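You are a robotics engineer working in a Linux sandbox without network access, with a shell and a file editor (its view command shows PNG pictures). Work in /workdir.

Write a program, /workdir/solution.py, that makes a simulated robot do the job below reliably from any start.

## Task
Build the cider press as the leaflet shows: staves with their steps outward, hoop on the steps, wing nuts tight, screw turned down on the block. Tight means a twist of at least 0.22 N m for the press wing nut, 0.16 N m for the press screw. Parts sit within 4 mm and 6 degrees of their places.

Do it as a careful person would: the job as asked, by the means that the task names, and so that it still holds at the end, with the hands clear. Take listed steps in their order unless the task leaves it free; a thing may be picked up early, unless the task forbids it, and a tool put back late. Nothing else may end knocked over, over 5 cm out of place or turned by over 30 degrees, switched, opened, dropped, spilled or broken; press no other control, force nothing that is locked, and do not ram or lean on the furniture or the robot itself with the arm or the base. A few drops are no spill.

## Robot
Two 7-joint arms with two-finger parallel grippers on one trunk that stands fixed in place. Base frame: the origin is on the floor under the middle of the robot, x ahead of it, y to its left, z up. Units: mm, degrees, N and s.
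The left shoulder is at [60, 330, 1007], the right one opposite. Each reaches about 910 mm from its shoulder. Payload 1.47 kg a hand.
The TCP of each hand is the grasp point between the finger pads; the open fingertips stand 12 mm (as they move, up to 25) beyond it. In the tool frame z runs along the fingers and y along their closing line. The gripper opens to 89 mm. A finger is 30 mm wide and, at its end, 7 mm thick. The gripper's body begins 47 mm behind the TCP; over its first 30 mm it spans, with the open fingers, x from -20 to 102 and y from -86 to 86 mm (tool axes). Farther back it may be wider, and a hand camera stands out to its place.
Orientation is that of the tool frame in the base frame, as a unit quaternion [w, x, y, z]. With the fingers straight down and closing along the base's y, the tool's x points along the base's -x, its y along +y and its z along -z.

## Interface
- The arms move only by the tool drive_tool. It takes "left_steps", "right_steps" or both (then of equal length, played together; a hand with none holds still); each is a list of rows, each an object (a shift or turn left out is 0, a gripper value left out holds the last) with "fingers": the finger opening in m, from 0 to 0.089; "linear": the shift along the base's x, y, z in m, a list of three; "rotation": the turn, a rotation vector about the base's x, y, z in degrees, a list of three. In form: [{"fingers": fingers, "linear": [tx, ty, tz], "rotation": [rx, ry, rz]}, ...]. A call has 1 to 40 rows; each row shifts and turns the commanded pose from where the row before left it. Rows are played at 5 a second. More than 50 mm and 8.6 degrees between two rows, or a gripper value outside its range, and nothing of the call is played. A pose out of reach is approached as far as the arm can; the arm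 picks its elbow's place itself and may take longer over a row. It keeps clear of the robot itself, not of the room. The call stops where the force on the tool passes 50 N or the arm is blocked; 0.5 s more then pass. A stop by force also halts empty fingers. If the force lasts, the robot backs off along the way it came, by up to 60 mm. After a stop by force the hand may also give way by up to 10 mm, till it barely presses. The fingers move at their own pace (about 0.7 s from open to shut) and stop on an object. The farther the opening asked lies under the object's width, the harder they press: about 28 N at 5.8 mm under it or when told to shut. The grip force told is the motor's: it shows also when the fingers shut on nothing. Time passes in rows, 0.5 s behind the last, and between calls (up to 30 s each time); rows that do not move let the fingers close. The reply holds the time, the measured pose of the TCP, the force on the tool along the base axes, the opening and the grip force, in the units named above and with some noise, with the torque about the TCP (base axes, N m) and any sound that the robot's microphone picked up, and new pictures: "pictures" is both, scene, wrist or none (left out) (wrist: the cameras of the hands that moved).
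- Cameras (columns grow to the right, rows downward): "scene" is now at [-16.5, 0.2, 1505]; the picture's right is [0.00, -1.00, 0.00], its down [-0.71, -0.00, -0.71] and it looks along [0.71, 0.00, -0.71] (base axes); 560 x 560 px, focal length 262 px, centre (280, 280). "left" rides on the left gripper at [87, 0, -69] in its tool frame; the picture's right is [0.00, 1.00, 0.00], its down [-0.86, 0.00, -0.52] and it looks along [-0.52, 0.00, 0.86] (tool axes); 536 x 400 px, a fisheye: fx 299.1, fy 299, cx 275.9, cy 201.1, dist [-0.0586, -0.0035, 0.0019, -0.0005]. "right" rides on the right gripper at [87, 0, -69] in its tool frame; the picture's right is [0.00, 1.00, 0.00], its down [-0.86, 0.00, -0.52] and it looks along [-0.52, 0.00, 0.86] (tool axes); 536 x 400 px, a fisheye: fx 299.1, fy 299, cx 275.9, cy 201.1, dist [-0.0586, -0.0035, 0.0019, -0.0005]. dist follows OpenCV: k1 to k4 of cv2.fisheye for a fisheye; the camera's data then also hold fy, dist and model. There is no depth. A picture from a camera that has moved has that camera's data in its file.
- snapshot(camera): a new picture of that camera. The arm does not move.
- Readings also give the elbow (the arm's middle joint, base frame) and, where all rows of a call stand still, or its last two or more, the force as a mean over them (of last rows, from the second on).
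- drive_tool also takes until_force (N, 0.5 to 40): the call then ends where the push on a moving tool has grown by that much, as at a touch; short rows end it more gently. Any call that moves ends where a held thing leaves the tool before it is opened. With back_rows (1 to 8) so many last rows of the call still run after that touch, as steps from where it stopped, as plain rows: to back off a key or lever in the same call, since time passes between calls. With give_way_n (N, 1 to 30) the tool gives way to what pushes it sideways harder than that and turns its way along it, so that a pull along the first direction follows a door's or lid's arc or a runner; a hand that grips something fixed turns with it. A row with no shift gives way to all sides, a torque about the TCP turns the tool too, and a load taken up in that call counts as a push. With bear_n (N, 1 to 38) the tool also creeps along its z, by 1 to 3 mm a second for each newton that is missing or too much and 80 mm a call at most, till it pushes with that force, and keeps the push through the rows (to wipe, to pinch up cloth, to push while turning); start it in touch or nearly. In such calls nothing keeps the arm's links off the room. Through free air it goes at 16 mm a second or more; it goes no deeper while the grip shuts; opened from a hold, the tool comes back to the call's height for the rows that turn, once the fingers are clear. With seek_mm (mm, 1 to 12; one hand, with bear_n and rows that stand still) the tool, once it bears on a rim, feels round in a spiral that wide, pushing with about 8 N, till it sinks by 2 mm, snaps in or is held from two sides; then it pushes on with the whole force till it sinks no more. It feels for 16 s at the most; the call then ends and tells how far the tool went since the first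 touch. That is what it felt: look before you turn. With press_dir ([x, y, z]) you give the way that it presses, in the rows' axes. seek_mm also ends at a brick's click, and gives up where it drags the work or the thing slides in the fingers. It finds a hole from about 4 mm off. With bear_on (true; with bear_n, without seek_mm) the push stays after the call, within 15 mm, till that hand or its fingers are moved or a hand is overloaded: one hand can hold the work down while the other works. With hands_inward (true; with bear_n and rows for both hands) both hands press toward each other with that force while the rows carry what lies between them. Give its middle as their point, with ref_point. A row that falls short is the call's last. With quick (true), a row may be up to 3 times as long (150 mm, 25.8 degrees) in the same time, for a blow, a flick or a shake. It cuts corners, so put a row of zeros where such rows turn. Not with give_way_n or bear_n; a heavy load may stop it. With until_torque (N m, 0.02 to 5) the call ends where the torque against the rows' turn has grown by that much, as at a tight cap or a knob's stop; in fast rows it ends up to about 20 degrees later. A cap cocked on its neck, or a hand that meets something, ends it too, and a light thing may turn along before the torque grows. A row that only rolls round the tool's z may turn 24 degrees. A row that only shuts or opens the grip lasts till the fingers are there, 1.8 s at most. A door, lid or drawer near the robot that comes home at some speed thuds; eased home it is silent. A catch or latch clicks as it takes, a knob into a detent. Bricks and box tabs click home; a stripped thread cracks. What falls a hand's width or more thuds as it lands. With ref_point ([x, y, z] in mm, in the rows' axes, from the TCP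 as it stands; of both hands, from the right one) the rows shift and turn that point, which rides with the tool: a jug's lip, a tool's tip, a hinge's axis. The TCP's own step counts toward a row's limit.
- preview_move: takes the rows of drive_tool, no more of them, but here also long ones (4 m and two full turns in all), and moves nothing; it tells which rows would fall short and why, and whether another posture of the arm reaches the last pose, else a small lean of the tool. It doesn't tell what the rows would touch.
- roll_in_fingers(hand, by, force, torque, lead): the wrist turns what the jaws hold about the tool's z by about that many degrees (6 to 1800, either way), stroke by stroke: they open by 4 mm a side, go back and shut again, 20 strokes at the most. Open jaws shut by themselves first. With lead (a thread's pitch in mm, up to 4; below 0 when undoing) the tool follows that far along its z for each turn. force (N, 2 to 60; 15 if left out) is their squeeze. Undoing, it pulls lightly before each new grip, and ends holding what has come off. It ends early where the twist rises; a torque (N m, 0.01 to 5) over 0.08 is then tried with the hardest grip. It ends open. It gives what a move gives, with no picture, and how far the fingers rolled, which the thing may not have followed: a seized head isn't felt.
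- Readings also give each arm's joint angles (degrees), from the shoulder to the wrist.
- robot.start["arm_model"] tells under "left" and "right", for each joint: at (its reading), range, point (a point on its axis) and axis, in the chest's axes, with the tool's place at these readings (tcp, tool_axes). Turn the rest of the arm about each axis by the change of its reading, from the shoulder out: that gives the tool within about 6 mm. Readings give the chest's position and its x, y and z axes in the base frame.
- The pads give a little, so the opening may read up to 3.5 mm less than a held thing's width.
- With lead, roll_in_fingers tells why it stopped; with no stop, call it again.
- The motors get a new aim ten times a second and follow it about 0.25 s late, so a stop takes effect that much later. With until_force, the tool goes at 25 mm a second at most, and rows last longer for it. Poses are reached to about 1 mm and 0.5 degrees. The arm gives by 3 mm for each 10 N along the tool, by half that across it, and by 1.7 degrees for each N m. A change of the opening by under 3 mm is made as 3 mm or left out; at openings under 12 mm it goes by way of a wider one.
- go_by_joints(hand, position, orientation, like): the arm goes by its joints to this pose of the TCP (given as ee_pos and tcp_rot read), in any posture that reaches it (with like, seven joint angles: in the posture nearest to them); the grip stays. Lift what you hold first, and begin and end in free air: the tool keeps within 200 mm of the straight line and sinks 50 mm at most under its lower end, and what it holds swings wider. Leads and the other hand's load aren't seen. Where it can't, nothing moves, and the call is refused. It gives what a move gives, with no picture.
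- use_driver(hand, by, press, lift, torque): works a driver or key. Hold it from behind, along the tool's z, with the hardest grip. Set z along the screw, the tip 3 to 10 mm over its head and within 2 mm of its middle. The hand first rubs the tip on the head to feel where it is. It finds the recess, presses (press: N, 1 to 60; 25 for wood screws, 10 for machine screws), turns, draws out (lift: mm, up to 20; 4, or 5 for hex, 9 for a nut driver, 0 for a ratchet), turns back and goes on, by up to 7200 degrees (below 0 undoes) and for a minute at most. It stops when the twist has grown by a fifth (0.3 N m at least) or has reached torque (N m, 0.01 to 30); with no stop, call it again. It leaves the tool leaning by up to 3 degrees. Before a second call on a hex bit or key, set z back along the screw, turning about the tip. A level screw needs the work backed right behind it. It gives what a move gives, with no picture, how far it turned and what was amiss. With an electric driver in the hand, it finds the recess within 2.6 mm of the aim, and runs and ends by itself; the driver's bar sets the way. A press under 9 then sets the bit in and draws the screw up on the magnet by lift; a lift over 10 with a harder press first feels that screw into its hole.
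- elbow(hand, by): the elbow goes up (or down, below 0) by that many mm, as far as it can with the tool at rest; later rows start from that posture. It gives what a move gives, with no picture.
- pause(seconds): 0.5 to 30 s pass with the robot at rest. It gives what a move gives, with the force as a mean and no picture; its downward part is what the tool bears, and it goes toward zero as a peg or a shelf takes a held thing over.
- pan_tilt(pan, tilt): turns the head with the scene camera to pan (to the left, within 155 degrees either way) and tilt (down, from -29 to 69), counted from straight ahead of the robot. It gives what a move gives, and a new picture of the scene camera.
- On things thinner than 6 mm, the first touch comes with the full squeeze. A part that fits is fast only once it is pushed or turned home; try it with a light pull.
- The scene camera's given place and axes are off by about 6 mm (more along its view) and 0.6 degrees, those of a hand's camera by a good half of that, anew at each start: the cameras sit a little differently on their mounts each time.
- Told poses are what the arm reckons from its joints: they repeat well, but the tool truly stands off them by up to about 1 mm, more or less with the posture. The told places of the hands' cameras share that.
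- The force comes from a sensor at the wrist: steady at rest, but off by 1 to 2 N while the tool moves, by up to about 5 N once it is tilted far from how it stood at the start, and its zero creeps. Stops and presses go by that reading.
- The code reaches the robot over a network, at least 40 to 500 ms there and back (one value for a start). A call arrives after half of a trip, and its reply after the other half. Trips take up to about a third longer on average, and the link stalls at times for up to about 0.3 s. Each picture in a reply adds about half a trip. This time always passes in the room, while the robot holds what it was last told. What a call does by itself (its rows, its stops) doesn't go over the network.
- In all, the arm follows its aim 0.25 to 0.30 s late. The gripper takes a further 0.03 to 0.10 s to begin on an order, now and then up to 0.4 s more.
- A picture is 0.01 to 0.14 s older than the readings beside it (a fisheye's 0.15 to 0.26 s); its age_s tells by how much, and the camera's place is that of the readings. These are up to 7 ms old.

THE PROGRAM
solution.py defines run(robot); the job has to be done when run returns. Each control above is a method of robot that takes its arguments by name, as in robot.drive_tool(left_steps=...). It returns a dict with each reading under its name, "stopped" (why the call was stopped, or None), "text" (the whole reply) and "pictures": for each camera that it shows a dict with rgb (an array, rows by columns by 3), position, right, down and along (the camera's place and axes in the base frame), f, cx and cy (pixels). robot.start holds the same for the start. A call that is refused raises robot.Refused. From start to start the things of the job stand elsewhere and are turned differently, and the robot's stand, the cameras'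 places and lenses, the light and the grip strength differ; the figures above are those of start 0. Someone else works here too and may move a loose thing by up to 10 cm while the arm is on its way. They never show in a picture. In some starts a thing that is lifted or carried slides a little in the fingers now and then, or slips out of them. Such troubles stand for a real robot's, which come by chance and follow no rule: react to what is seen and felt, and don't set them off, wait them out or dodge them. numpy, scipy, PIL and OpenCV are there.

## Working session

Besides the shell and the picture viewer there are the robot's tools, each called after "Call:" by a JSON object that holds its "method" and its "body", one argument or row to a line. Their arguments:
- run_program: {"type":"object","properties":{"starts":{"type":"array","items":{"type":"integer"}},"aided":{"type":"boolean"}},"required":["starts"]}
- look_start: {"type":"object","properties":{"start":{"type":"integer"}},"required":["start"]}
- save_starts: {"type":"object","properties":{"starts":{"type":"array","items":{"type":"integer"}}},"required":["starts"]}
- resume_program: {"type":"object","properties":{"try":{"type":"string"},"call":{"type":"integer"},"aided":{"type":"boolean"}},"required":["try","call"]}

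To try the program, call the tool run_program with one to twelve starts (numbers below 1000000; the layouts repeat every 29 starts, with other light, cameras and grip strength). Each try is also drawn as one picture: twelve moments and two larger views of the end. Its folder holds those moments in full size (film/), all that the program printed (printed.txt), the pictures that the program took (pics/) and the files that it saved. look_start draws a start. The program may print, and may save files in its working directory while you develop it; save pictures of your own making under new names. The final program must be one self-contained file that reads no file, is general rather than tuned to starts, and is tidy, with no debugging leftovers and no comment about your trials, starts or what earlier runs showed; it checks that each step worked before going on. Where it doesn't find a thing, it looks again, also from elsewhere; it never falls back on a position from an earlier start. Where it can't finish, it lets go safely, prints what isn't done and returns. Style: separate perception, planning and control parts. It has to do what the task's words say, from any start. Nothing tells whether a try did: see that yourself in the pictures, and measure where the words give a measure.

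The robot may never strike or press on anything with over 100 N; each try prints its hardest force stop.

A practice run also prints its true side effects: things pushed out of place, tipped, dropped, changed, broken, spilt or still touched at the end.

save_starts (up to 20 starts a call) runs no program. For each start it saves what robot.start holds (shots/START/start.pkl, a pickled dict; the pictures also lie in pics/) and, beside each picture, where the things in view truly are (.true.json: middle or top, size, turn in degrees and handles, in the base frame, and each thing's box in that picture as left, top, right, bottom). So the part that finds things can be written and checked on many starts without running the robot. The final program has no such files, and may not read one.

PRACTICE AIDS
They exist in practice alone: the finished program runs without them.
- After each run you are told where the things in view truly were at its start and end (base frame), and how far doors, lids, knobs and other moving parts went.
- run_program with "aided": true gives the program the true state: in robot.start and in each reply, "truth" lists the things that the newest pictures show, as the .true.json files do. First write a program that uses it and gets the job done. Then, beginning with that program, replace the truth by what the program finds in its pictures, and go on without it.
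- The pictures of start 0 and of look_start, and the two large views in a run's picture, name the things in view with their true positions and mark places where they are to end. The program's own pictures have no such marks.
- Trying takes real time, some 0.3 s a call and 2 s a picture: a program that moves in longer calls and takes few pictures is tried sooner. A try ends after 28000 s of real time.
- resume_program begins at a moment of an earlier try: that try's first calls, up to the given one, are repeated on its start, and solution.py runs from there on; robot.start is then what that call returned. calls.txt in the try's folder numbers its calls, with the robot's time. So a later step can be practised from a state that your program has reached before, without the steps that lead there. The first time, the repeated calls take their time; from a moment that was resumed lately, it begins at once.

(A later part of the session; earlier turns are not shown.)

```bash
cd /workdir && cat src/e_search.py
```

```text
# ======================================================================================
# Perception: finding things
# ======================================================================================

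def agreement(pictures, shape, pose, blockers):
    """How well the pictures show the shape's colours where it would be, from 0 to 1."""
    points = carry(pose, shape.skin(round(2 + shape.size / 12)))
    values = [np.zeros(1)]
    for picture in pictures:
        pixels, eye = picture.project(points), picture.pose[:3, 3]
        rays = (points - eye) / np.linalg.norm(points - eye, axis=1, keepdims=True)
        hits = [other.hit(carry(inverse(at), eye), rays @ at[:3, :3])
                for other, at in [(shape, pose), *picture.hand(), *blockers]]
        depth, stuff = hits[0]
        shown = picture.shows(pixels) & (depth <= np.min([hit[0] for hit in hits], axis=0))
        values += [sample(image, pixels[None])[0][shown & (stuff == name)] for name, image in picture.colours().items()]
    return np.concatenate(values).mean()


class Sighting:
    """A shape's pose, improved from a guess by fitting its edges to pictures.

    The spread tells how far off the guess may be: three shifts and three turns in the frame `axes`,
    or else along the base axes through the shape's middle.
    """

    def __init__(self, pictures, shape, guess, spread, blockers, axes=None):
        axes = shift(*carry(guess, shape.middle)) if axes is None else axes
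        spread, self.pose = np.array(spread, float), guess
        backs = [inverse(picture.pose) @ axes for picture in pictures]
        near = min(np.linalg.norm(back[:3, 3]) for back in backs)
        reach = np.clip(2.5 * 300 / near * (spread[:3].max() + np.radians(spread[3:].max()) * shape.size), 4, 40)
        for first in (True, False):
            start = inverse(axes) @ self.pose
            outlines = [Outline(picture, shape, self.pose, [*picture.hand(), *blockers]) for picture in pictures]
            fit = Fit(outlines, lambda x: [back @ small_move(x) @ start for back in backs], spread)
            fit.search(round(reach)).settle() if first else fit.settle((2, 2))
            self.pose = axes @ small_move(fit.x) @ start
        self.support, self.count, self.error = fit.support, fit.count, fit.error
        self.agreement = agreement(pictures, shape, self.pose, blockers)
        self.quality = self.support * self.agreement * min(1, self.count / 20)


def probes(shape, rest, cell):
    """Points that tell a resting shape from what is round it: rows of x, y, z and weight for each stuff."""
    half = np.ceil((shape.size + np.linalg.norm(carry(rest, shape.middle)[:2])) / cell) + 6
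    side = np.arange(-half, half + 1) * cell
    spots = np.stack(np.meshgrid(side, side, [0.0]), -1).reshape(-1, 3)
    sky = 1e5 * UP
    depth, stuff = shape.hit(carry(inverse(rest), sky), (spots - sky) / sky[2] @ rest[:3, :3])
    inside = np.isfinite(depth)
    storey = max(10, 4 * cell)
    spots[inside, 2] = storey * np.round((sky[2] - depth[inside]) / storey)
    away, nearest = distance_transform_edt(~inside.reshape(len(side), -1), return_indices=True)
    spots[:, 2] = spots[:, 2].reshape(away.shape)[tuple(nearest)].ravel()
    band = (away.ravel() > 1) & (away.ravel() < 4.5)
    names = [name for name in sorted(set(stuff[inside]) - {None})]
    share = {name: np.mean(stuff[inside] == name) for name in names}
    found = {name: np.column_stack([spots, (stuff == name) / inside.sum()])[inside & (stuff == name)] for name in names}
    main = max(share, key=share.get)
    found[main] = np.vstack([found[main], np.column_stack([spots, band / -band.sum()])[band]])
    return found


def overhead(pictures, masks, grid, stuff):
    """How much each of the points in a grid looks like a stuff; near and steep views count most."""
    total, weights = 0.0, 1e-3
    for picture, mask in zip(pictures, masks):
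        pixels, line = picture.project(grid), picture.pose[:3, 3] - grid
        weight = sample(mask, pixels) * picture.shows(pixels) * (300 * line[..., 2] / (line ** 2).sum(-1)) ** 4
        total, weights = total + weight * sample(picture.colours()[stuff], pixels), weights + weight
    return np.float32(total / weights)


def proposals(pictures, shape, rest, area, blockers, count):
    """The likeliest poses for a shape that lies as in `rest`, but anywhere in the area and turned any way."""
    cell = np.clip(shape.size / 25, 1.5, 5)
    marks = probes(shape, shift(z=-rest[2, 3]) @ rest, cell)
    half = int(max(np.linalg.norm(rows[:, :2], axis=1).max() for rows in marks.values()) / cell) + 2
    xs, ys = (np.arange(low - half * cell, high + half * cell, cell) for low, high in area)
    grid = np.stack(np.meshgrid(xs, ys, [rest[2, 3]], indexing='ij'), -1)[:, :, 0]
    masks = [picture.free(blockers) for picture in pictures]
    layers = [(overhead(pictures, masks, grid + z * UP, stuff), rows[rows[:, 2] == z])
              for stuff, rows in marks.items() for z in np.unique(rows[:, 2])
              if np.abs(rows[rows[:, 2] == z, 3]).sum() > 0.03]
    turns = np.arange(0, shape.period, 7.5)
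    scores = np.zeros((len(turns), len(xs) - 2 * half, len(ys) - 2 * half), np.float32)
    for score, turn in zip(scores, turns):
        for image, rows in layers:
            kernel = np.zeros((2 * half + 1, 2 * half + 1), np.float32)
            at = np.rint(carry(spin(z=turn), rows[:, :3]) / cell).astype(int) + half
            np.add.at(kernel, (at[:, 0], at[:, 1]), rows[:, 3])
            score += cv2.matchTemplate(image, kernel, cv2.TM_CCORR)
    found = []
    for _ in range(count):
        k, i, j = np.unravel_index(scores.argmax(), scores.shape)
        found.append((scores[k, i, j], shift(xs[i + half], ys[j + half]) @ spin(z=turns[k]) @ rest))
        alike = np.abs(wrap(turns - turns[k], shape.period)) < 25
        scores[alike, max(i - 4, 0):i + 5, max(j - 4, 0):j + 5] = -1
    return found


class Chart:
    """What the known things and the table should show in a picture, at every second pixel."""
    PACE = 2
    BINS = np.array([[-0.4, 1.3, 56], [-1.1, 0.6, 44], [-1.8, 1.2, 30]])     # from, to and count for each tint

    def __init__(self, picture, things, height):
        self.picture = picture
        grid = np.stack(np.meshgrid(*[np.arange(0.0, n, self.PACE) for n in picture.size]), -1)
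        rays = picture.rays(grid).reshape(-1, 3) @ picture.pose[:3, :3].T
        eye = picture.pose[:3, 3]
        depths = [(height - eye[2]) / np.minimum(rays[:, 2], -1e-3)]
        depths += [shape.hit(carry(inverse(pose), eye), rays @ pose[:3, :3])[0] for shape, pose in things]
        self.depth = np.float32(np.min(depths, axis=0).reshape(grid.shape[:2]))
        self.free = picture.free()[::self.PACE, ::self.PACE]
        nearest, shapes = np.argmin(depths, axis=0), [None] + [shape for shape, _ in things]
        spots = eye + rays * depths[0][:, None]
        beside = np.any([(spots[:, k] < low) | (spots[:, k] > high) for k, (low, high) in enumerate(WORK_AREA)], axis=0)
        self.beside = (beside & (nearest == 0)).reshape(self.depth.shape)
        self.masks = {shape: np.uint8(np.isin(nearest, [k for k, other in enumerate(shapes) if other is shape])).reshape(self.depth.shape)
                      for shape in shapes}
        low, high, count = self.BINS.T
        tints = picture.tints()[::self.PACE, ::self.PACE] - picture.mount.table
        self.bins = tuple(np.moveaxis(np.clip((tints - low) / (high - low) * count, 0, count - 1).astype(int), -1, 0))

    def novelty(self, shape, palettes):
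        """Per pixel: from -1 where it looks like what is known to be there, to 1 where it looks like the shape."""
        stuffs = {piece.stuff for piece in shape.pieces}
        like = np.max([self.picture.colours()[stuff] for stuff in stuffs], axis=0)[::self.PACE, ::self.PACE]
        new = 2e-4 * like + (palettes[shape][self.bins] if shape in palettes else 0)
        old = 3e-5 + np.max([cv2.dilate(mask, np.ones((3, 3))) * palettes[known][self.bins]
                             for known, mask in self.masks.items() if known in palettes], axis=0)
        novelty = (new - old) / (new + old)
        return np.float32(np.where(self.beside, np.minimum(novelty, 0.3), novelty))


def learn_palettes(charts):
    """How common each colour is on each shape; None stands for the table."""
    palettes = {}
    for shape in charts[0].masks:
        counts = np.zeros(Chart.BINS[:, 2].astype(int))
        for chart in charts:
            inside = (cv2.erode(chart.masks[shape], np.ones((2, 2))) > 0) & (chart.free > 0) & ~chart.beside
            np.add.at(counts, tuple(bins[inside] for bins in chart.bins), 1)
        palettes[shape] = gaussian_filter(counts, 1.0) / (counts.sum() + 20)
    return palettes


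class Traces:
    """Where in a box of space the pictures show a shape's colours that nothing known accounts for."""

    def __init__(self, charts, palettes, shape, low, high, cell):
        self.shape, self.low, self.cell = shape, np.array(low, float), cell
        xs, ys, zs = (np.arange(a, b, cell) for a, b in zip(low, high))
        floor = np.stack(np.meshgrid(xs, ys, [0.0], indexing='ij'), -1)[:, :, 0]
        total, weights = np.zeros((2, len(xs), len(ys), len(zs)), np.float32)
        for chart in charts:
            novelty, picture = chart.novelty(shape, palettes), chart.picture
            for k, z in enumerate(zs):
                pixels, far = picture.project(floor + z * UP), np.linalg.norm(floor + z * UP - picture.pose[:3, 3], axis=-1)
                at = pixels / Chart.PACE
                weight = picture.shows(pixels) * sample(chart.free, at) * (far < sample(chart.depth, at) + 2) * 300 / far
                total[..., k] += weight * sample(novelty, at)
                weights[..., k] += weight
        self.scores = np.pad(total / (weights + 0.6) - 0.3 * np.exp(-weights), 1, constant_values=-1)
        self.dice = np.random.default_rng(0)
        points = shape.middle + (shape.extent + 8) * self.dice.uniform(-1, 1, (30000, 3))
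        distance = shape.distance(points)
        self.inside = points[distance < -0.7][:120] - shape.middle
        self.shell = points[(distance > 3) & (distance < 7)][:80] - shape.middle

    def worth(self, turns, places):
        """How well the shape, turned and with its middle at each place, fills the traces."""
        def mean(points):
            at = np.rint((points @ turns.transpose(0, 2, 1) + places[:, None] - self.low) / self.cell).astype(int) + 1
            return self.scores[tuple(np.moveaxis(np.clip(at, 0, np.array(self.scores.shape) - 1), -1, 0))].mean(1)
        return mean(self.inside) - 0.3 * mean(self.shell).clip(-0.5)

    def climb(self, turns, places, scale):
        """Improves poses by random steps; gives (worth, pose) pairs, the best first."""
        worth = self.worth(turns, places)
        for share in np.geomspace(scale, 0.08, 90):
            angles = self.dice.normal(size=places.shape) * share * np.minimum(0.5, 6 / self.shape.extent[[1, 2, 0]].clip(self.shape.extent[[2, 0, 1]]))
            new_turns = turns @ Rotation.from_rotvec(angles).as_matrix()
            new_places = places + self.dice.normal(size=places.shape) * 5 * share
            new_worth = self.worth(new_turns, new_places)
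            better = new_worth > worth
            turns[better], places[better], worth[better] = new_turns[better], new_places[better], new_worth[better]
        poses = np.tile(np.eye(4), (len(worth), 1, 1))
        poses[:, :3, :3], poses[:, :3, 3] = turns, places - turns @ self.shape.middle
        return [(worth[k], poses[k]) for k in np.argsort(-worth)]

    def guesses(self):
        """Poses that fill the traces well, as (worth, pose) pairs, the best first."""
        chance = gaussian_filter(self.scores, 1.0)[1:-1, 1:-1, 1:-1].clip(1e-3).astype(float) ** 3
        cells = np.unravel_index(self.dice.choice(chance.size, 20000, p=chance.ravel() / chance.sum()), chance.shape)
        turns = Rotation.from_quat(self.dice.normal(size=(20000, 4)) * np.where(np.arange(20000)[:, None] % 4, 1, [0.1, 0.1, 1, 1])).as_matrix()
        anchors = self.inside[self.dice.integers(len(self.inside), size=20000)]
        places = self.low + np.column_stack(cells) * self.cell - np.einsum('nij,nj->ni', turns, anchors)
        best = np.argsort(-np.concatenate([self.worth(turns[k:k + 4000], places[k:k + 4000]) for k in range(0, 20000, 4000)]))[:400]
        return self.climb(turns[best], places[best], 1.5)

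    def variants(self, count):
        """The best guess, and the other ways round in which the shape could lie there."""
        guesses = self.guesses()
        top, pose = guesses[0]
        turns = np.repeat(pose[:3, :3] @ Rotation.create_group('O').as_matrix(), 3, axis=0)
        guesses += self.climb(turns, np.tile(carry(pose, self.shape.middle), (len(turns), 1)), 0.6)
        skin, kept = self.shape.skin(), []
        for worth, pose in sorted(guesses, key=lambda guess: -guess[0]):
            if len(kept) < count and worth > top - 0.25 and all(
                    self.shape.distance(carry(inverse(other) @ pose, skin)).max() > 4.5 for other in kept):
                kept.append(pose)
        return kept
```

```bash
cd /workdir && cat src/f_bench.py
```

```text
# ======================================================================================
# Perception: what stands where
# ======================================================================================

STANDING = (4, 4, 0.01, 0.01, 0.01, 4)      # spread of a guess for a thing that stands on the table
SURE = 0.2                                  # least quality of a sighting that is believed


class Trouble(Exception):
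    """A step did not go as planned."""


class Thing:
    def __init__(self, shape, pose, holder=None):
        self.shape, self.pose, self.holder = shape, pose, holder
        self.fitted = False
        self.mishaps = collections.Counter()        # how often each arm and grip has failed on it

    @property
    def middle(self):
        return carry(self.pose, self.shape.middle)


def joined(group):
    """The shape of things together, in the frame of the first."""
    if len(group) == 1:
        return group[0].shape
    back = inverse(group[0].pose)
    return Shape(*[piece for thing in group for piece in thing.shape.placed(back @ thing.pose)],
                 period=max(thing.shape.period for thing in group))


def relocate(group, pose):
    """Moves things together so that the first comes to a pose."""
    change = pose @ inverse(group[0].pose)
    for thing in group:
        thing.pose = change @ thing.pose


class Bench:
    """The table and all that is known to be on it."""

    def __init__(self, press, supplies):
        self.press = Thing(PRESS, press)
        self.height = press[2, 3]
        self.things = [self.press]
        self.lost = []          # groups of things that are still to be found
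        self.palettes = {}
        for shape in supplies:
            holder, contents = CONTENTS.get(shape, (shape, []))
            holder = Thing(holder, np.eye(4))
            self.lost.append([holder] + [Thing(part, at, holder) for part, at in contents])

    def loose(self, shape):
        return [thing for thing in self.things if thing.shape is shape and not thing.fitted]

    def strays(self):
        """Loose parts that lie on the press."""
        back = inverse(self.press.pose)
        return [thing for shape in KINDS for thing in self.loose(shape)
                if (np.abs(carry(back @ thing.pose, shape.skin())[:, :2]) < PRESS.pieces[0].half[:2] - 5).all(1).any()]

    def group(self, thing):
        """The things that move as one with this: a holder and all that stands in it, the holder first."""
        holder = thing.holder or thing
        return [holder] + [other for other in self.things if other.holder is holder]

    def lose(self, group):
        group[0].holder, group[0].fitted = None, False
        self.things = [thing for thing in self.things if thing not in group]
        self.lost.append(group)

    def restore(self, group, pose):
        relocate(group, pose)
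        self.lost.remove(group)
        self.things += group

    def blockers(self, *skip):
        return [(thing.shape, thing.pose) for thing in self.things if thing not in skip]

    def around(self, point, reach, skip=()):
        return [thing for thing in self.things
                if thing not in skip and np.linalg.norm(thing.middle - point) < reach + thing.shape.size]

    def apart(self, points, skip, far):
        """How far the points stay from the things, or `far` if that is less."""
        middle = (points.min(0) + points.max(0)) / 2
        for thing in self.around(middle, np.linalg.norm(points.max(0) - middle) + far, skip):
            far = thing.shape.gap(carry(inverse(thing.pose), points), far)
        return far

    def room(self, shape, pose, skip=(), far=50.0, step=7.0):
        """How far a shape at a pose stays from the table and from the things."""
        points = carry(pose, shape.skin(step))
        return self.apart(points, skip, min(far, points[:, 2].min() - self.height))

    def fine_room(self, shape, pose, skip=(), far=12.0):
        """The same, exact enough for fingers that reach in between parts."""
        least = self.room(shape, pose, skip, far, 3.0)
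        for thing in self.around(pose[:3, 3], 80, skip) if least > 0 else ():
            least = shape.gap(carry(inverse(pose) @ thing.pose, thing.shape.skin()), least)
        return least

    def standing(self, pictures, shape):
        """The best sighting of a further thing of this shape that stands on the table, or None."""
        blockers = self.blockers()
        guesses = proposals(pictures, shape, shift(z=self.height), WORK_AREA, blockers, 4 if shape.size > 90 else 2)
        sightings = [Sighting(pictures, shape, pose, STANDING, blockers) for _, pose in guesses]
        sightings = [seen for seen in sightings
                     if seen.quality > SURE and self.room(shape, seen.pose, far=0, step=4.0) > -2]
        return max(sightings, key=lambda seen: seen.quality, default=None)

    def take_stock(self, pictures, groups):
        """Looks for lost things that stand on the table, large ones first."""
        for group in sorted(groups, key=lambda group: -joined(group).size):
            seen = self.standing(pictures, joined(group))
            if seen:
                self.restore(group, seen.pose)

    def check(self, pictures, group):
        """Follows a thing, with what it holds, as far as it has shifted, or counts it as lost."""
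        thing = group[0]
        seen = Sighting(pictures, thing.shape, thing.pose, (1.5, 1.5, 0.3, 0.1, 0.1, 1.5), self.blockers(thing))
        if seen.count > 25 and seen.quality < (0.1 if thing.fitted else 0.3):
            self.lose(group)
        elif seen.count > 25 and not thing.fitted:
            relocate(group, seen.pose)

    def charts(self, pictures):
        return [Chart(picture, self.blockers(), self.height) for picture in pictures]

    def hunches(self, pictures, shape):
        """Poses in which a lost part may lie, well apart and the likeliest first."""
        (near, far), (right, left) = WORK_AREA
        traces = Traces(self.charts(pictures), self.palettes, shape, (near, right, self.height), (far, left, self.height + 290), 4.0)
        seen, poses = self.standing(pictures, shape), []
        for worth, pose in ([(1, seen.pose)] if seen else []) + traces.guesses():
            middle = carry(pose, shape.middle)
            if worth > 0.15 and all(np.linalg.norm(carry(other, shape.middle) - middle) > 50 for other in poses):
                poses.append(pose)
        return poses

    def berths(self, shape):
        """The places for a part in racks and stands, either way round."""
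        return [thing.pose @ at @ spin(z=turn) for thing in self.things for part, at in BERTHS.get(thing.shape, [])
                for turn in (0, 180) if part is shape]

    def pin_down(self, pictures, shape, hunch):
        """The best sighting of a lost part that lies any way round near a hunch, or None."""
        middle, reach, blockers = carry(hunch, shape.middle), shape.size + 25, self.blockers()
        low = np.maximum(middle - reach, [-np.inf, -np.inf, self.height])
        traces = Traces(self.charts(pictures), self.palettes, shape, low, middle + reach, max(1.2, reach / 50))
        turns = np.minimum(10, 150 / np.maximum(np.roll(shape.extent, 1), np.roll(shape.extent, 2)))
        sightings = [Sighting(pictures, shape, pose, (2, 2, 2, *turns), blockers, pose @ shift(*shape.middle))
                     for pose in [hunch, *traces.variants(8)]]
        sightings += [Sighting(pictures, shape, pose, (0.7, 0.7, 0.5, 0.3, 0.3, 1 + 30 * (shape is SCREW)), blockers)
                      for pose in self.berths(shape) if np.linalg.norm(carry(pose, shape.middle) - middle) < 30]
        hollow = [thing for thing in self.things if thing.shape in (RACK, STAND, PRESS, BEAM)]
        sightings = [seen for seen in sightings if self.room(shape, seen.pose, hollow, 0, 4.0) > -4]
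        seen = max(sightings, key=lambda seen: seen.quality + 0.02 * (lean(seen.pose) < 30), default=None)
        if seen is None or seen.quality < SURE:
            return None
        level = shape.levelled(seen.pose)
        if np.linalg.norm(turn_between(level, seen.pose)) < 8:
            flat = Sighting(pictures, shape, level, (1, 1, 1, 0.01, 0.01, 2), blockers)
            seen = flat if flat.quality > 0.95 * seen.quality else seen
        return seen


def find_press(pictures, height):
    """The pose of the press with its long side across the robot's view, or None."""
    guesses = proposals(pictures, PRESS, shift(z=height), WORK_AREA, [], 2)
    seen = max((Sighting(pictures, PRESS, pose, (5, 5, 5, 0.01, 0.01, 3), []) for _, pose in guesses),
               key=lambda seen: seen.support)
    turn = heading(seen.pose)
    return seen.pose @ spin(z=wrap(turn, 180) - turn) if seen.support > 0.35 else None
```

```bash
cd /workdir && cat src/g_planning.py
```

```text
# ======================================================================================
# Planning: reach and routes
# ======================================================================================

SHOULDERS = {'left': np.array([60.0, 330.0, 1007.0]), 'right': np.array([60.0, -330.0, 1007.0])}
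FULL_STRETCH = 641.0        # from the shoulder to the wrist
FULL_OPENING = 89.0
FREE_AREA = ((535, 780), (-520, 521))       # where things may be set down for a new grip
WELL_IN = 600.0             # from this x on, a thing that falls is likely to stay on the table
CAMERA_PLACE, CAMERA_AXIS = np.array([87.0, 0.0, -69.0]), np.array([-0.517, 0.0, 0.856])


def aimed(direction, tilt):
    """A tool that points down, tilted toward a direction, with its camera on that side."""
    return spin(z=direction) @ spin(y=-tilt) @ spin(x=180)


def view_of(target, distance, direction, tilt):
    """The tool's pose from which its camera looks at a point."""
    turn = aimed(direction, tilt)
    return moved(turn, target - carry(turn, distance * CAMERA_AXIS + CAMERA_PLACE))


def stretch(side, pose):
    """Distance from the shoulder to the wrist joint, which stands off the tool's axis."""
    line = pose[:3, 3] - 247 * pose[:3, 2] - SHOULDERS[side]
    along = line @ pose[:3, 2]
    return np.hypot(along, np.linalg.norm(line - along * pose[:3, 2]) - 76)


def bearing(side, point):
    line = point[:2] - SHOULDERS[side][:2]
    return np.degrees(np.arctan2(line[1], line[0]))


def state_of(side, pose, twist=0.0):
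    """A tool pose as x, y, z, the hand's direction and two numbers for its lean.

    The direction lies within half a turn of the arm's own plus the twist, so a straight line
    between two states never takes the last joint past its end.
    """
    tilt = tilt_of(pose[:3, 2])
    ahead = bearing(side, pose[:3, 3]) + twist
    return np.r_[pose[:3, 3], ahead + wrap(heading(spin(*-tilt) @ pose) - ahead), tilt[:2]]


def pose_of(state):
    return shift(*state[:3]) @ spin(*state[4:]) @ aimed(state[3], 0)


def strain(side, pose):
    """What it costs an arm to hold a pose: 0 for an easy one, infinite out of reach.

    A hand that lies nearly level should point away from the shoulder, which keeps the arm off the table.
    """
    reach = stretch(side, pose)
    if not 250 < reach < FULL_STRETCH or pose[2, 2] > 0.1:
        return np.inf
    state = state_of(side, pose)
    ahead = bearing(side, state)
    astray = wrap(np.degrees(np.arctan2(pose[1, 2], pose[0, 2])) - ahead) * max(0, pose[2, 2] + 0.5)
    return (max(0, reach - 600) / 20) ** 2 + (max(0, abs(state[3] - ahead) - 150) / 25) ** 2 + (astray / 15) ** 2


def withdrawn(tool, distance):
    """The tool drawn up and off what lies between its open fingers."""
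    way = UP - tool[2, 1] * tool[:3, 1]
    return moved(tool, distance * way / np.linalg.norm(way))


def travel(a, b):
    """About the longest way that a point of the hand goes between two states."""
    return np.linalg.norm(b[:3] - a[:3]) + 2.0 * abs(b[3] - a[3]) + 3.5 * np.linalg.norm(b[4:] - a[4:])


def waypoints(states):
    """Poses along straight lines between states, close enough to leave no doubt about the way round."""
    return [pose_of(a + (b - a) * share) for a, b in zip(states, states[1:])
            for share in np.linspace(0, 1, int(travel(a, b) / 250) + 2)[1:]]


def close_views(bench, point, distance, count=5):
    """(side, pose) views of a point from directions that lie far apart and that little is in the way of."""
    hand, options = whole_hand(round(FULL_OPENING)), []
    targets = point + 20 * np.array([UP, *(toward(angle) for angle in range(0, 360, 60))])
    for side, turn, tilt, farther in itertools.product(SHOULDERS, range(-120, 121, 30), (0, 15, 31, 48, 62), (0, 70)):
        pose = view_of(point, distance + farther, bearing(side, point) + turn, tilt)
        if abs(bearing(side, point)) < 48 and strain(side, pose) < 1.5 and bench.room(hand, pose) > 25:
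            eye = carry(pose, CAMERA_PLACE)
            rays = (targets - eye) / np.linalg.norm(targets - eye, axis=1, keepdims=True)
            depth = np.min([shape.hit(carry(inverse(at), eye), rays @ at[:3, :3])[0] for shape, at in bench.blockers()], axis=0)
            options.append((np.mean(depth > distance + farther - 30) ** 2 * (1 - farther / 300), rays[0], side, pose))
    chosen = []
    for _ in range(min(count, len(options))):
        chosen.append(max(options, key=lambda option: option[0] * min(
            [1.0] + [np.linalg.norm(option[1] - other[1]) for other in chosen])))
    return sorted((option[2:] for option in chosen), key=lambda view: (view[0], state_of(*view)[3]))


class Router:
    """Finds a way through free air for a hand and its load."""
    MARGIN = 13.0

    def __init__(self, bench, side, body, skip, start, goal, least_x):
        self.bench, self.side, self.body, self.skip = bench, side, body, skip
        self.start, self.goal = start, goal
        self.nearest = min(start[0], goal[0], least_x) - 1
        self.ends = [(end, self.room(end), stretch(side, pose_of(end))) for end in (self.start, self.goal)]

    def room(self, state):
        return self.bench.room(self.body, pose_of(state), self.skip)

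    def slack(self, state):
        """Room beyond the margin, which is smaller near an end that has little room itself."""
        farthest = max(FULL_STRETCH - 8, *(end[2] + 1 for end in self.ends))
        if state[0] < self.nearest or stretch(self.side, pose_of(state)) > farthest:
            return -1
        return self.room(state) - min(self.MARGIN, *(room - 1.5 + 0.06 * travel(state, end) for end, room, _ in self.ends))

    def advance(self, a, b):
        """The state farthest toward b that a straight move from a reaches, and whether it is b."""
        length, gone, safe = travel(a, b) + 1e-6, 0.0, a
        while True:
            state = a + (b - a) * gone / length
            slack = self.slack(state)
            if slack < 0 or gone == length:
                return (safe, False) if slack < 0 else (b, True)
            safe, gone = state, min(length, gone + 4 + 0.8 * slack)

    def extend(self, tree, target):
        """Adds a straight move toward a target to the nearest branch; gives the branch and whether it got there."""
        branch = min(tree, key=lambda way: travel(way[-1], target))
        state, there = self.advance(branch[-1], target)
        if there or travel(branch[-1], state) > 8:
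            branch = branch + [state]
            tree.append(branch)
        return branch, there

    def grow(self, dice):
        """Two trees of straight moves grow from the ends, upward and toward the robot first, till they meet."""
        trees = [[[self.start]], [[self.goal]]]
        for count in range(700):
            mine, other = trees[count % 2], trees[1 - count % 2]
            scale = dice.choice([15, 40, 100])
            base = mine[dice.integers(len(mine))][-1]
            if dice.random() < 0.3:
                base = base + (other[0][0] - base) * dice.random()
            target = base + scale * (dice.normal(size=6) * [0.8, 0.8, 0.5, 0.1, 0.05, 0.05] + [-0.5, 0, 0.7, 0, 0, 0])
            known = len(mine)
            branch = self.extend(mine, target)[0]
            if len(mine) > known:
                facing, met = self.extend(other, branch[-1])
                if met:
                    return (branch + facing[-2::-1])[::1 - 2 * (count % 2)]
        return None

    def shorten(self, way, dice):
        for _ in range(6 * (len(way) - 2)):
            k = dice.integers(1, len(way) - 1)
            if self.advance(way[k - 1], way[k + 1])[1]:
                del way[k]
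                if len(way) == 2:
                    break
            else:
                share = dice.random()
                nearer = way[k] + 0.4 * (share * way[k - 1] + (1 - share) * way[k + 1] - way[k])
                if self.advance(way[k - 1], nearer)[1] and self.advance(nearer, way[k + 1])[1]:
                    way[k] = nearer
        return way

    def way(self, dice):
        """The corners of a free way, as states, or None."""
        if self.advance(self.start, self.goal)[1]:
            return [self.start, self.goal]
        way = self.grow(dice)
        return way and self.shorten(way, dice)

    def poses(self, way):
        """A pose for each row: short rows where there is little room, and a rest at each corner."""
        poses = []
        for a, b in zip(way, way[1:]):
            move, share = b - a, 0.0
            longest = 1 / max(np.linalg.norm(move[:3]) / 45, (abs(move[3]) + np.linalg.norm(move[4:])) / 8, 1)
            while share < 1:
                room = min(self.room(a + move * min(1, share + ahead)) for ahead in (0, longest))
                share = min(1, share + min(longest, (8 + room) / (travel(a, b) + 1e-6)))
                poses.append(pose_of(a + move * share))
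            poses += [poses[-1]] * (1 if self.room(b) > 30 else 2)
        return poses


# ======================================================================================
# Planning: grips and moves
# ======================================================================================

class Grip:
    """A way to hold a part: the tool in the part's frame, the part's width there and the opening to come with."""

    def __init__(self, pose, width, opening, cost=0.0):
        self.pose, self.width, self.opening, self.cost = pose, width, opening, cost


def top_grip(point, direction, tilt, width, opening, cost, bank=0.0):
    """A grip from above, with the middle of the fingertips at a point."""
    tips = shift(*point) @ spin(*bank * toward(direction)) @ aimed(direction, tilt)
    return Grip(tips @ shift(z=-fingertip(width)), width, opening, cost)


def stave_grips():
    """By the faces or the edges of the tongue; the shallow grips are for gaps between other staves."""
    for tilt in (-40, -35, -30, -25, -20, -15, -10, 0, 10, 13, 15, 17, 20, 25, 30, 35, 40, 45):
        cost = abs(tilt - 18) / 40 + max(0, abs(tilt) - 35) / 10
        sine, cosine, lead = abs(np.sin(np.radians(tilt))), np.cos(np.radians(tilt)), np.sign(tilt)
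        for direction, less in itertools.product((-90, 90), (0, 3)):
            point = [-3, 0, STAVE_HEIGHT - min(14, 22.5 - 15 * sine) + less] + 3 * lead * toward(direction)
            yield top_grip(point, direction, tilt, 8, 20, cost + less / 5)
        for direction in (0, 180):
            for depth, more in ((30, 0.7), (13, 2.0)):
                point = [-3, 0, STAVE_HEIGHT - depth + 15 * sine] + (15 * cosine - 2) * lead * toward(direction)
                yield top_grip(point, direction, tilt, 28, 42, cost + more)


def hoop_grips():
    for around, side, tilt in itertools.product(range(0, 360, 10), (-1, 1), range(10, 50, 5)):
        if abs(wrap(around - 90, 180)) > 25:
            direction, sine = around + side * 90, np.sin(np.radians(tilt))
            point = 74.8 * toward(around) + (22 - 14 + 15 * sine) * UP + 8 * sine * toward(direction)
            yield top_grip(point, direction, tilt, 5, 24, tilt / 30)


def block_grips():
    for direction, tilt in itertools.product(range(0, 360, 15), (25, 30, 35, 40, 50)):
        yield top_grip(6 * toward(direction) + 110 * UP, direction, tilt, 36, 60, tilt / 40)


def beam_grips():
    """The beam's weight hangs best under a grip whose tips are a little past its middle."""
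    for direction, tilt in itertools.product((-90, 90), (10, 30, 44, 46, 48, 50, 52, 54, 56)):
        for ahead in (-50, -35, -20, 0, 10, 20, 30, 45, 60):
            point = ahead * toward(direction) + (2 + 15 * np.sin(np.radians(tilt))) * UP
            yield top_grip(point, direction, tilt, 36, 50, ((ahead - tilt / 5) / 15) ** 2)


def collar_grips():
    for direction, tilt in itertools.product(range(0, 360, 15), (10, 15, 20, 25, 35, 45)):
        point = 6 * toward(direction) + (1.6 + 15 * np.sin(np.radians(tilt))) * UP
        yield top_grip(point, direction, tilt, 26, 42, tilt / 10)


def nut_grips():
    for direction, tilt in itertools.product((0, 180), (-20, -15, -8, 0, 8, 15, 20, 28)):
        yield top_grip((11 + 15 * abs(np.sin(np.radians(tilt)))) * UP, direction, tilt, 4, 26, abs(tilt - 12) / 10)


def screw_grips():
    """By the hub, or by one arm of the round bar, on which the hand can also lean sideways."""
    for direction in (0, 180):
        for tilt in (20, 28, 33, 38, 45):
            yield top_grip(6 * toward(direction) + 86 * UP, direction, tilt, 22, 44, tilt / 30)
        for tilt, bank in itertools.product((10, 25), (-50, -40, -30, 30, 40, 50)):
            under = carry(spin(*bank * toward(direction)), -9 * UP)
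            yield top_grip(96 * UP - 27 * toward(direction) + under, direction, tilt, 13, 44, 3 + abs(bank) / 30, bank)


def side_grips(height, directions, width, cost=0.0):
    """Grips from all round, for a part that has fallen: the jaws close across its axis at a height."""
    for direction, around in itertools.product(directions, range(0, 360, 15)):
        frame = shift(z=height) @ spin(z=direction) @ spin(y=around)
        for aside, depth in itertools.product((-9, 0, 9), (1.5, 3.5, 5.5, 7.5, 12)):
            yield Grip(frame @ shift(aside, 0, depth - fingertip(width)), width, width + 14, cost + 8 / depth + abs(aside) / 9)


class Kind:
    """How the parts of one shape are handled.

    girths: where it can be taken from the side, as arguments of side_grips; entry: how far over
    its seat a part first meets what guides it; drop: from how far over the seat it may be let go;
    pitch: spacing of the tries at a hole that it missed; turns: the turns about its seat's z that will do.
    """

    def __init__(self, name, shape, grips, girths, entry, pitch, drop=0, turns=range(0, 360, 15)):
        self.name, self.shape, self.grips, self.girths = name, shape, list(grips), girths
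        self.entry, self.pitch, self.drop, self.turns = entry, pitch, drop, turns

    def all_grips(self):
        return self.grips + [grip for girth in self.girths for grip in side_grips(*girth)]


ALL_ROUND = range(0, 360, 15)
KINDS = {kind.shape: kind for kind in (
    Kind('stave', STAVE, stave_grips(),
         [(z, (0, 180), 28, abs(z - 75) / 30) for z in (20, 45, 62, 80, 104)]
         + [(z, (-90, 90), 14, abs(z - 75) / 30) for z in (20, 45, 62, 80)],
         entry=TRAY - SLOT_FLOOR, pitch=1.5, drop=14, turns=[0]),
    Kind('hoop', HOOP, hoop_grips(), [], entry=STAVE_HEIGHT - STEP_HEIGHT, pitch=1.5, drop=18, turns=[0, 180]),
    Kind('block', BLOCK, block_grips(), [(z, ALL_ROUND, 36, z / 40) for z in (70, 100)], entry=100, pitch=4),
    Kind('crossbeam', BEAM, beam_grips(), [(13, (-90, 90), 36, 2)],
         entry=POST_TOP - SHOULDER, pitch=1.2, drop=16, turns=[0, 180]),
    Kind('collar', COLLAR, collar_grips(), [(4, ALL_ROUND, 26)], entry=26, pitch=1.0),
    Kind('wing nut', NUT, nut_grips(), [(14, [a + b for a in (-90, 90) for b in (-20, 0, 20)], 37), (5, (0, 180), 18)],
         entry=9, pitch=0.8),
    Kind('screw', SCREW, screw_grips(), [(z, ALL_ROUND, 12) for z in (55, 68)], entry=31.5, pitch=1.0))}

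HOVER = 18.0        # a part waits so far over its entry while the camera checks it
APPROACH = 45.0     # the open hand waits so far over its grip


class Seat:
    """A place for a part; its entry is 0 on the bare table."""

    def __init__(self, pose, entry=0.0, holder=None):
        self.pose, self.entry, self.holder = pose, entry, holder


class Move:
    """One arm takes a thing with a grip and brings it to a seat, letting go `drop` over it."""

    def __init__(self, side, thing, grip, seat, drop=0.0):
        self.side, self.thing, self.grip, self.seat, self.drop = side, thing, grip, seat, drop
        self.kind = KINDS[thing.shape]


def tightness(room):
    return np.inf if room < 0.8 else 4 / room


def cheapest(choices, true_cost, count):
    """The best few of (least cost, choice) pairs; true costs are worked out only where they can matter."""
    good = []
    for least, choice in sorted(choices, key=lambda pair: pair[0]):
        if least == np.inf or (len(good) == count and least + 1.2 >= good[-1][0]):
            break
        cost = true_cost(choice)
        if cost < np.inf:
            good = sorted(good + [(cost, choice)], key=lambda pair: pair[0])[:count]
    return good


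class Mover:
    """Weighs the ways to move things of one kind, as the bench stands now.

    A rough cost is a lower bound that leaves out what the hand might touch.
    """

    def __init__(self, bench, kind):
        self.bench, self.kind = bench, kind
        for name in ('holds', 'taking', 'setting', 'reaching'):
            setattr(self, name, functools.lru_cache(maxsize=None)(getattr(self, name)))

    def room(self, opening, tool, thing):
        return self.bench.fine_room(whole_hand(round(opening)), tool, [thing])

    def holds(self, thing, from_all_round):
        """The ways for an arm to reach a thing, as (rough cost, side, grip)."""
        holds = []
        for grip in self.kind.all_grips if from_all_round else self.kind.grips:
            tool = thing.pose @ grip.pose
            lowest = tool[2, 3] + fingertip(grip.width) * tool[2, 2] - 15 * abs(tool[2, 0]) - grip.width / 2 * abs(tool[2, 1])
            if tool[2, 2] < -0.3 and abs(tool[2, 1]) < 0.8 and lowest > self.bench.height + 0.8:
                holds += [(grip.cost + 3 * thing.mishaps[side, grip] + strain(side, tool)
                           + strain(side, moved(tool, APPROACH * UP)), side, grip) for side in SHOULDERS]
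        return [hold for hold in holds if hold[0] < np.inf]

    def taking(self, thing, grip):
        """The cost of the tight spots round the hand as it takes a thing."""
        tool, cost = thing.pose @ grip.pose, 0.0
        for opening, rise in ((grip.opening, 0), (grip.width, 0), (grip.opening, APPROACH / 2), (grip.opening, APPROACH)):
            if cost < np.inf:
                cost += tightness(self.room(opening, withdrawn(tool, rise), thing)) / 2
        own = whole_hand(grip.opening).gap(carry(inverse(grip.pose), thing.shape.skin(3.0)), 2) if cost < np.inf else 0
        return cost if own > 1 else np.inf

    def reaching(self, side, grip, seat):
        """The rough cost of bringing a grip to a seat."""
        tool = seat.pose @ grip.pose
        if abs(tool[2, 1]) > 0.8:
            return np.inf
        return sum(strain(side, moved(tool, rise * UP)) for rise in (min(self.kind.drop, seat.entry), seat.entry + HOVER))

    def setting(self, thing, grip, seat):
        """The cost of the tight spots round the hand at a seat, and the drop that makes it least."""
        tool, top, opening = seat.pose @ grip.pose, seat.entry + HOVER, grip.width + 5
        drops = np.arange(0, min(self.kind.drop, seat.entry) + 1, 1.0)
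        cost, best = np.inf, 0.0
        for drop in drops if self.room(opening, moved(tool, drops[-1] * UP), thing) > 0 else ():
            if drop / 5 < cost:
                cost, best = min((cost, best), (tightness(self.room(opening, moved(tool, drop * UP), thing)) + drop / 5, drop))
        for rise in ((top + best) / 2, top):
            if cost < np.inf:
                cost += tightness(self.room(opening, moved(tool, rise * UP), thing)) / 2
        return cost, best

    def direct(self, things, seats, from_all_round=False, count=4):
        """The cheapest few moves that bring one of the things to one of the seats, with their costs."""
        def true_cost(choice):
            rough, _, thing, grip, seat = choice
            cost = rough + self.taking(thing, grip)
            return cost if cost == np.inf else cost + self.setting(thing, grip, seat)[0]

        choices = [(cost + self.reaching(side, grip, seat), side, thing, grip, seat)
                   for thing in things for cost, side, grip in self.holds(thing, from_all_round) for seat in seats]
        return [(cost, Move(side, thing, grip, seat, self.setting(thing, grip, seat)[1]))
                for cost, (_, side, thing, grip, seat) in cheapest([(c[0], c) for c in choices], true_cost, count)]

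    def spots(self, thing, rest=np.eye(4)):
        """Free places where a thing can stay as in `rest`, with their costs; near and safe ones come first."""
        if thing.shape is SCREW and lean(rest) < 45:
            for stand in self.bench.loose(STAND):
                yield from ((0, Seat(stand.pose @ IN_STAND[0][1] @ spin(z=turn), 33, stand)) for turn in ALL_ROUND)
            return
        places = [(np.hypot(x - thing.middle[0], y - thing.middle[1]) / 150 + max(0, WELL_IN - x) / 25, x, y)
                  for x in np.arange(*FREE_AREA[0], 35) for y in np.arange(*FREE_AREA[1], 40)]
        period = max(thing.shape.period, 90) if lean(rest) < 1 else 360
        for (cost, x, y), turn in itertools.product(sorted(places), range(0, period, 30)):
            pose = shift(x, y, self.bench.height) @ spin(z=turn) @ rest
            points = carry(pose, thing.shape.skin())
            if points[:, 0].min() > FREE_AREA[0][0] - 35 and self.bench.apart(points, [thing], 26) > 25:
                yield cost, Seat(pose)

    def onward(self, thing, spot, seats):
        """The cost of the best move from a spot to one of the seats."""
        def true_cost(choice):
            rough, grip, seat = choice
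            cost = rough + self.setting(thing, grip, seat)[0]
            return cost if cost == np.inf else cost + self.taking(there, grip)

        there = Thing(thing.shape, spot.pose)
        choices = [(cost + self.reaching(side, grip, seat), grip, seat)
                   for cost, side, grip in self.holds(there, False) for seat in seats]
        return min([cost for cost, _ in cheapest([(c[0], c) for c in choices], true_cost, 1)], default=np.inf)

    def detours(self, things, seats, from_all_round=False, count=4):
        """Moves to a free spot, from which the thing can be brought to a seat with another grip."""
        moves = []
        for thing in things:
            enough = len(moves) + 4 * count
            takeable = any(self.taking(thing, grip) < np.inf for _, _, grip in self.holds(thing, from_all_round))
            for cost, spot in self.spots(thing) if takeable else ():
                for first, move in self.direct([thing], [spot], from_all_round, 1):
                    then = self.onward(thing, spot, seats) if seats else 0
                    moves += [(cost + first + then, move)] if then < np.inf else []
                if len(moves) >= enough:
                    break
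        return sorted(moves, key=lambda pair: pair[0])[:count]

    def nearer(self, things, count=4):
        """Moves that leave a thing lying as it does, but where there is more room to take it."""
        dice, moves = np.random.default_rng(sum(sum(thing.mishaps.values()) for thing in things)), []
        for thing in things:
            rest = thing.shape.rest(thing.pose)
            for cost, spot in itertools.islice(self.spots(thing, rest), 200):
                if np.linalg.norm(spot.pose[:2, 3] - thing.pose[:2, 3]) > 60 and dice.random() < 0.2:
                    crowding = tightness(self.bench.apart(carry(spot.pose, thing.shape.skin()), [thing], 60) / 30)
                    moves += [(cost + crowding + first, move) for first, move in self.direct([thing], [spot], True, 1)]
        return sorted(moves, key=lambda pair: pair[0])[:count]

    def plans(self, things, seats):
        """Moves that bring one of the things to a seat or nearer to it, the plainest first."""
        for from_all_round in (False, True):
            for plan in (self.direct, self.detours):
                yield from (move for _, move in plan(things, seats, from_all_round))
        yield from (move for _, move in self.nearer(things))

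    def put_downs(self, side, thing, grip):
        """Moves that put a thing that is in the hand down on a free spot, upright if that can be done."""
        for rest in (np.eye(4), thing.shape.rest(thing.pose)):
            choices = [(cost + self.reaching(side, grip, spot), spot) for cost, spot in itertools.islice(self.spots(thing, rest), 400)]
            for _, (_, spot) in cheapest([(c[0], c) for c in choices], lambda c: c[0] + self.setting(thing, grip, c[1])[0], 6):
                yield Move(side, thing, grip, spot)
```

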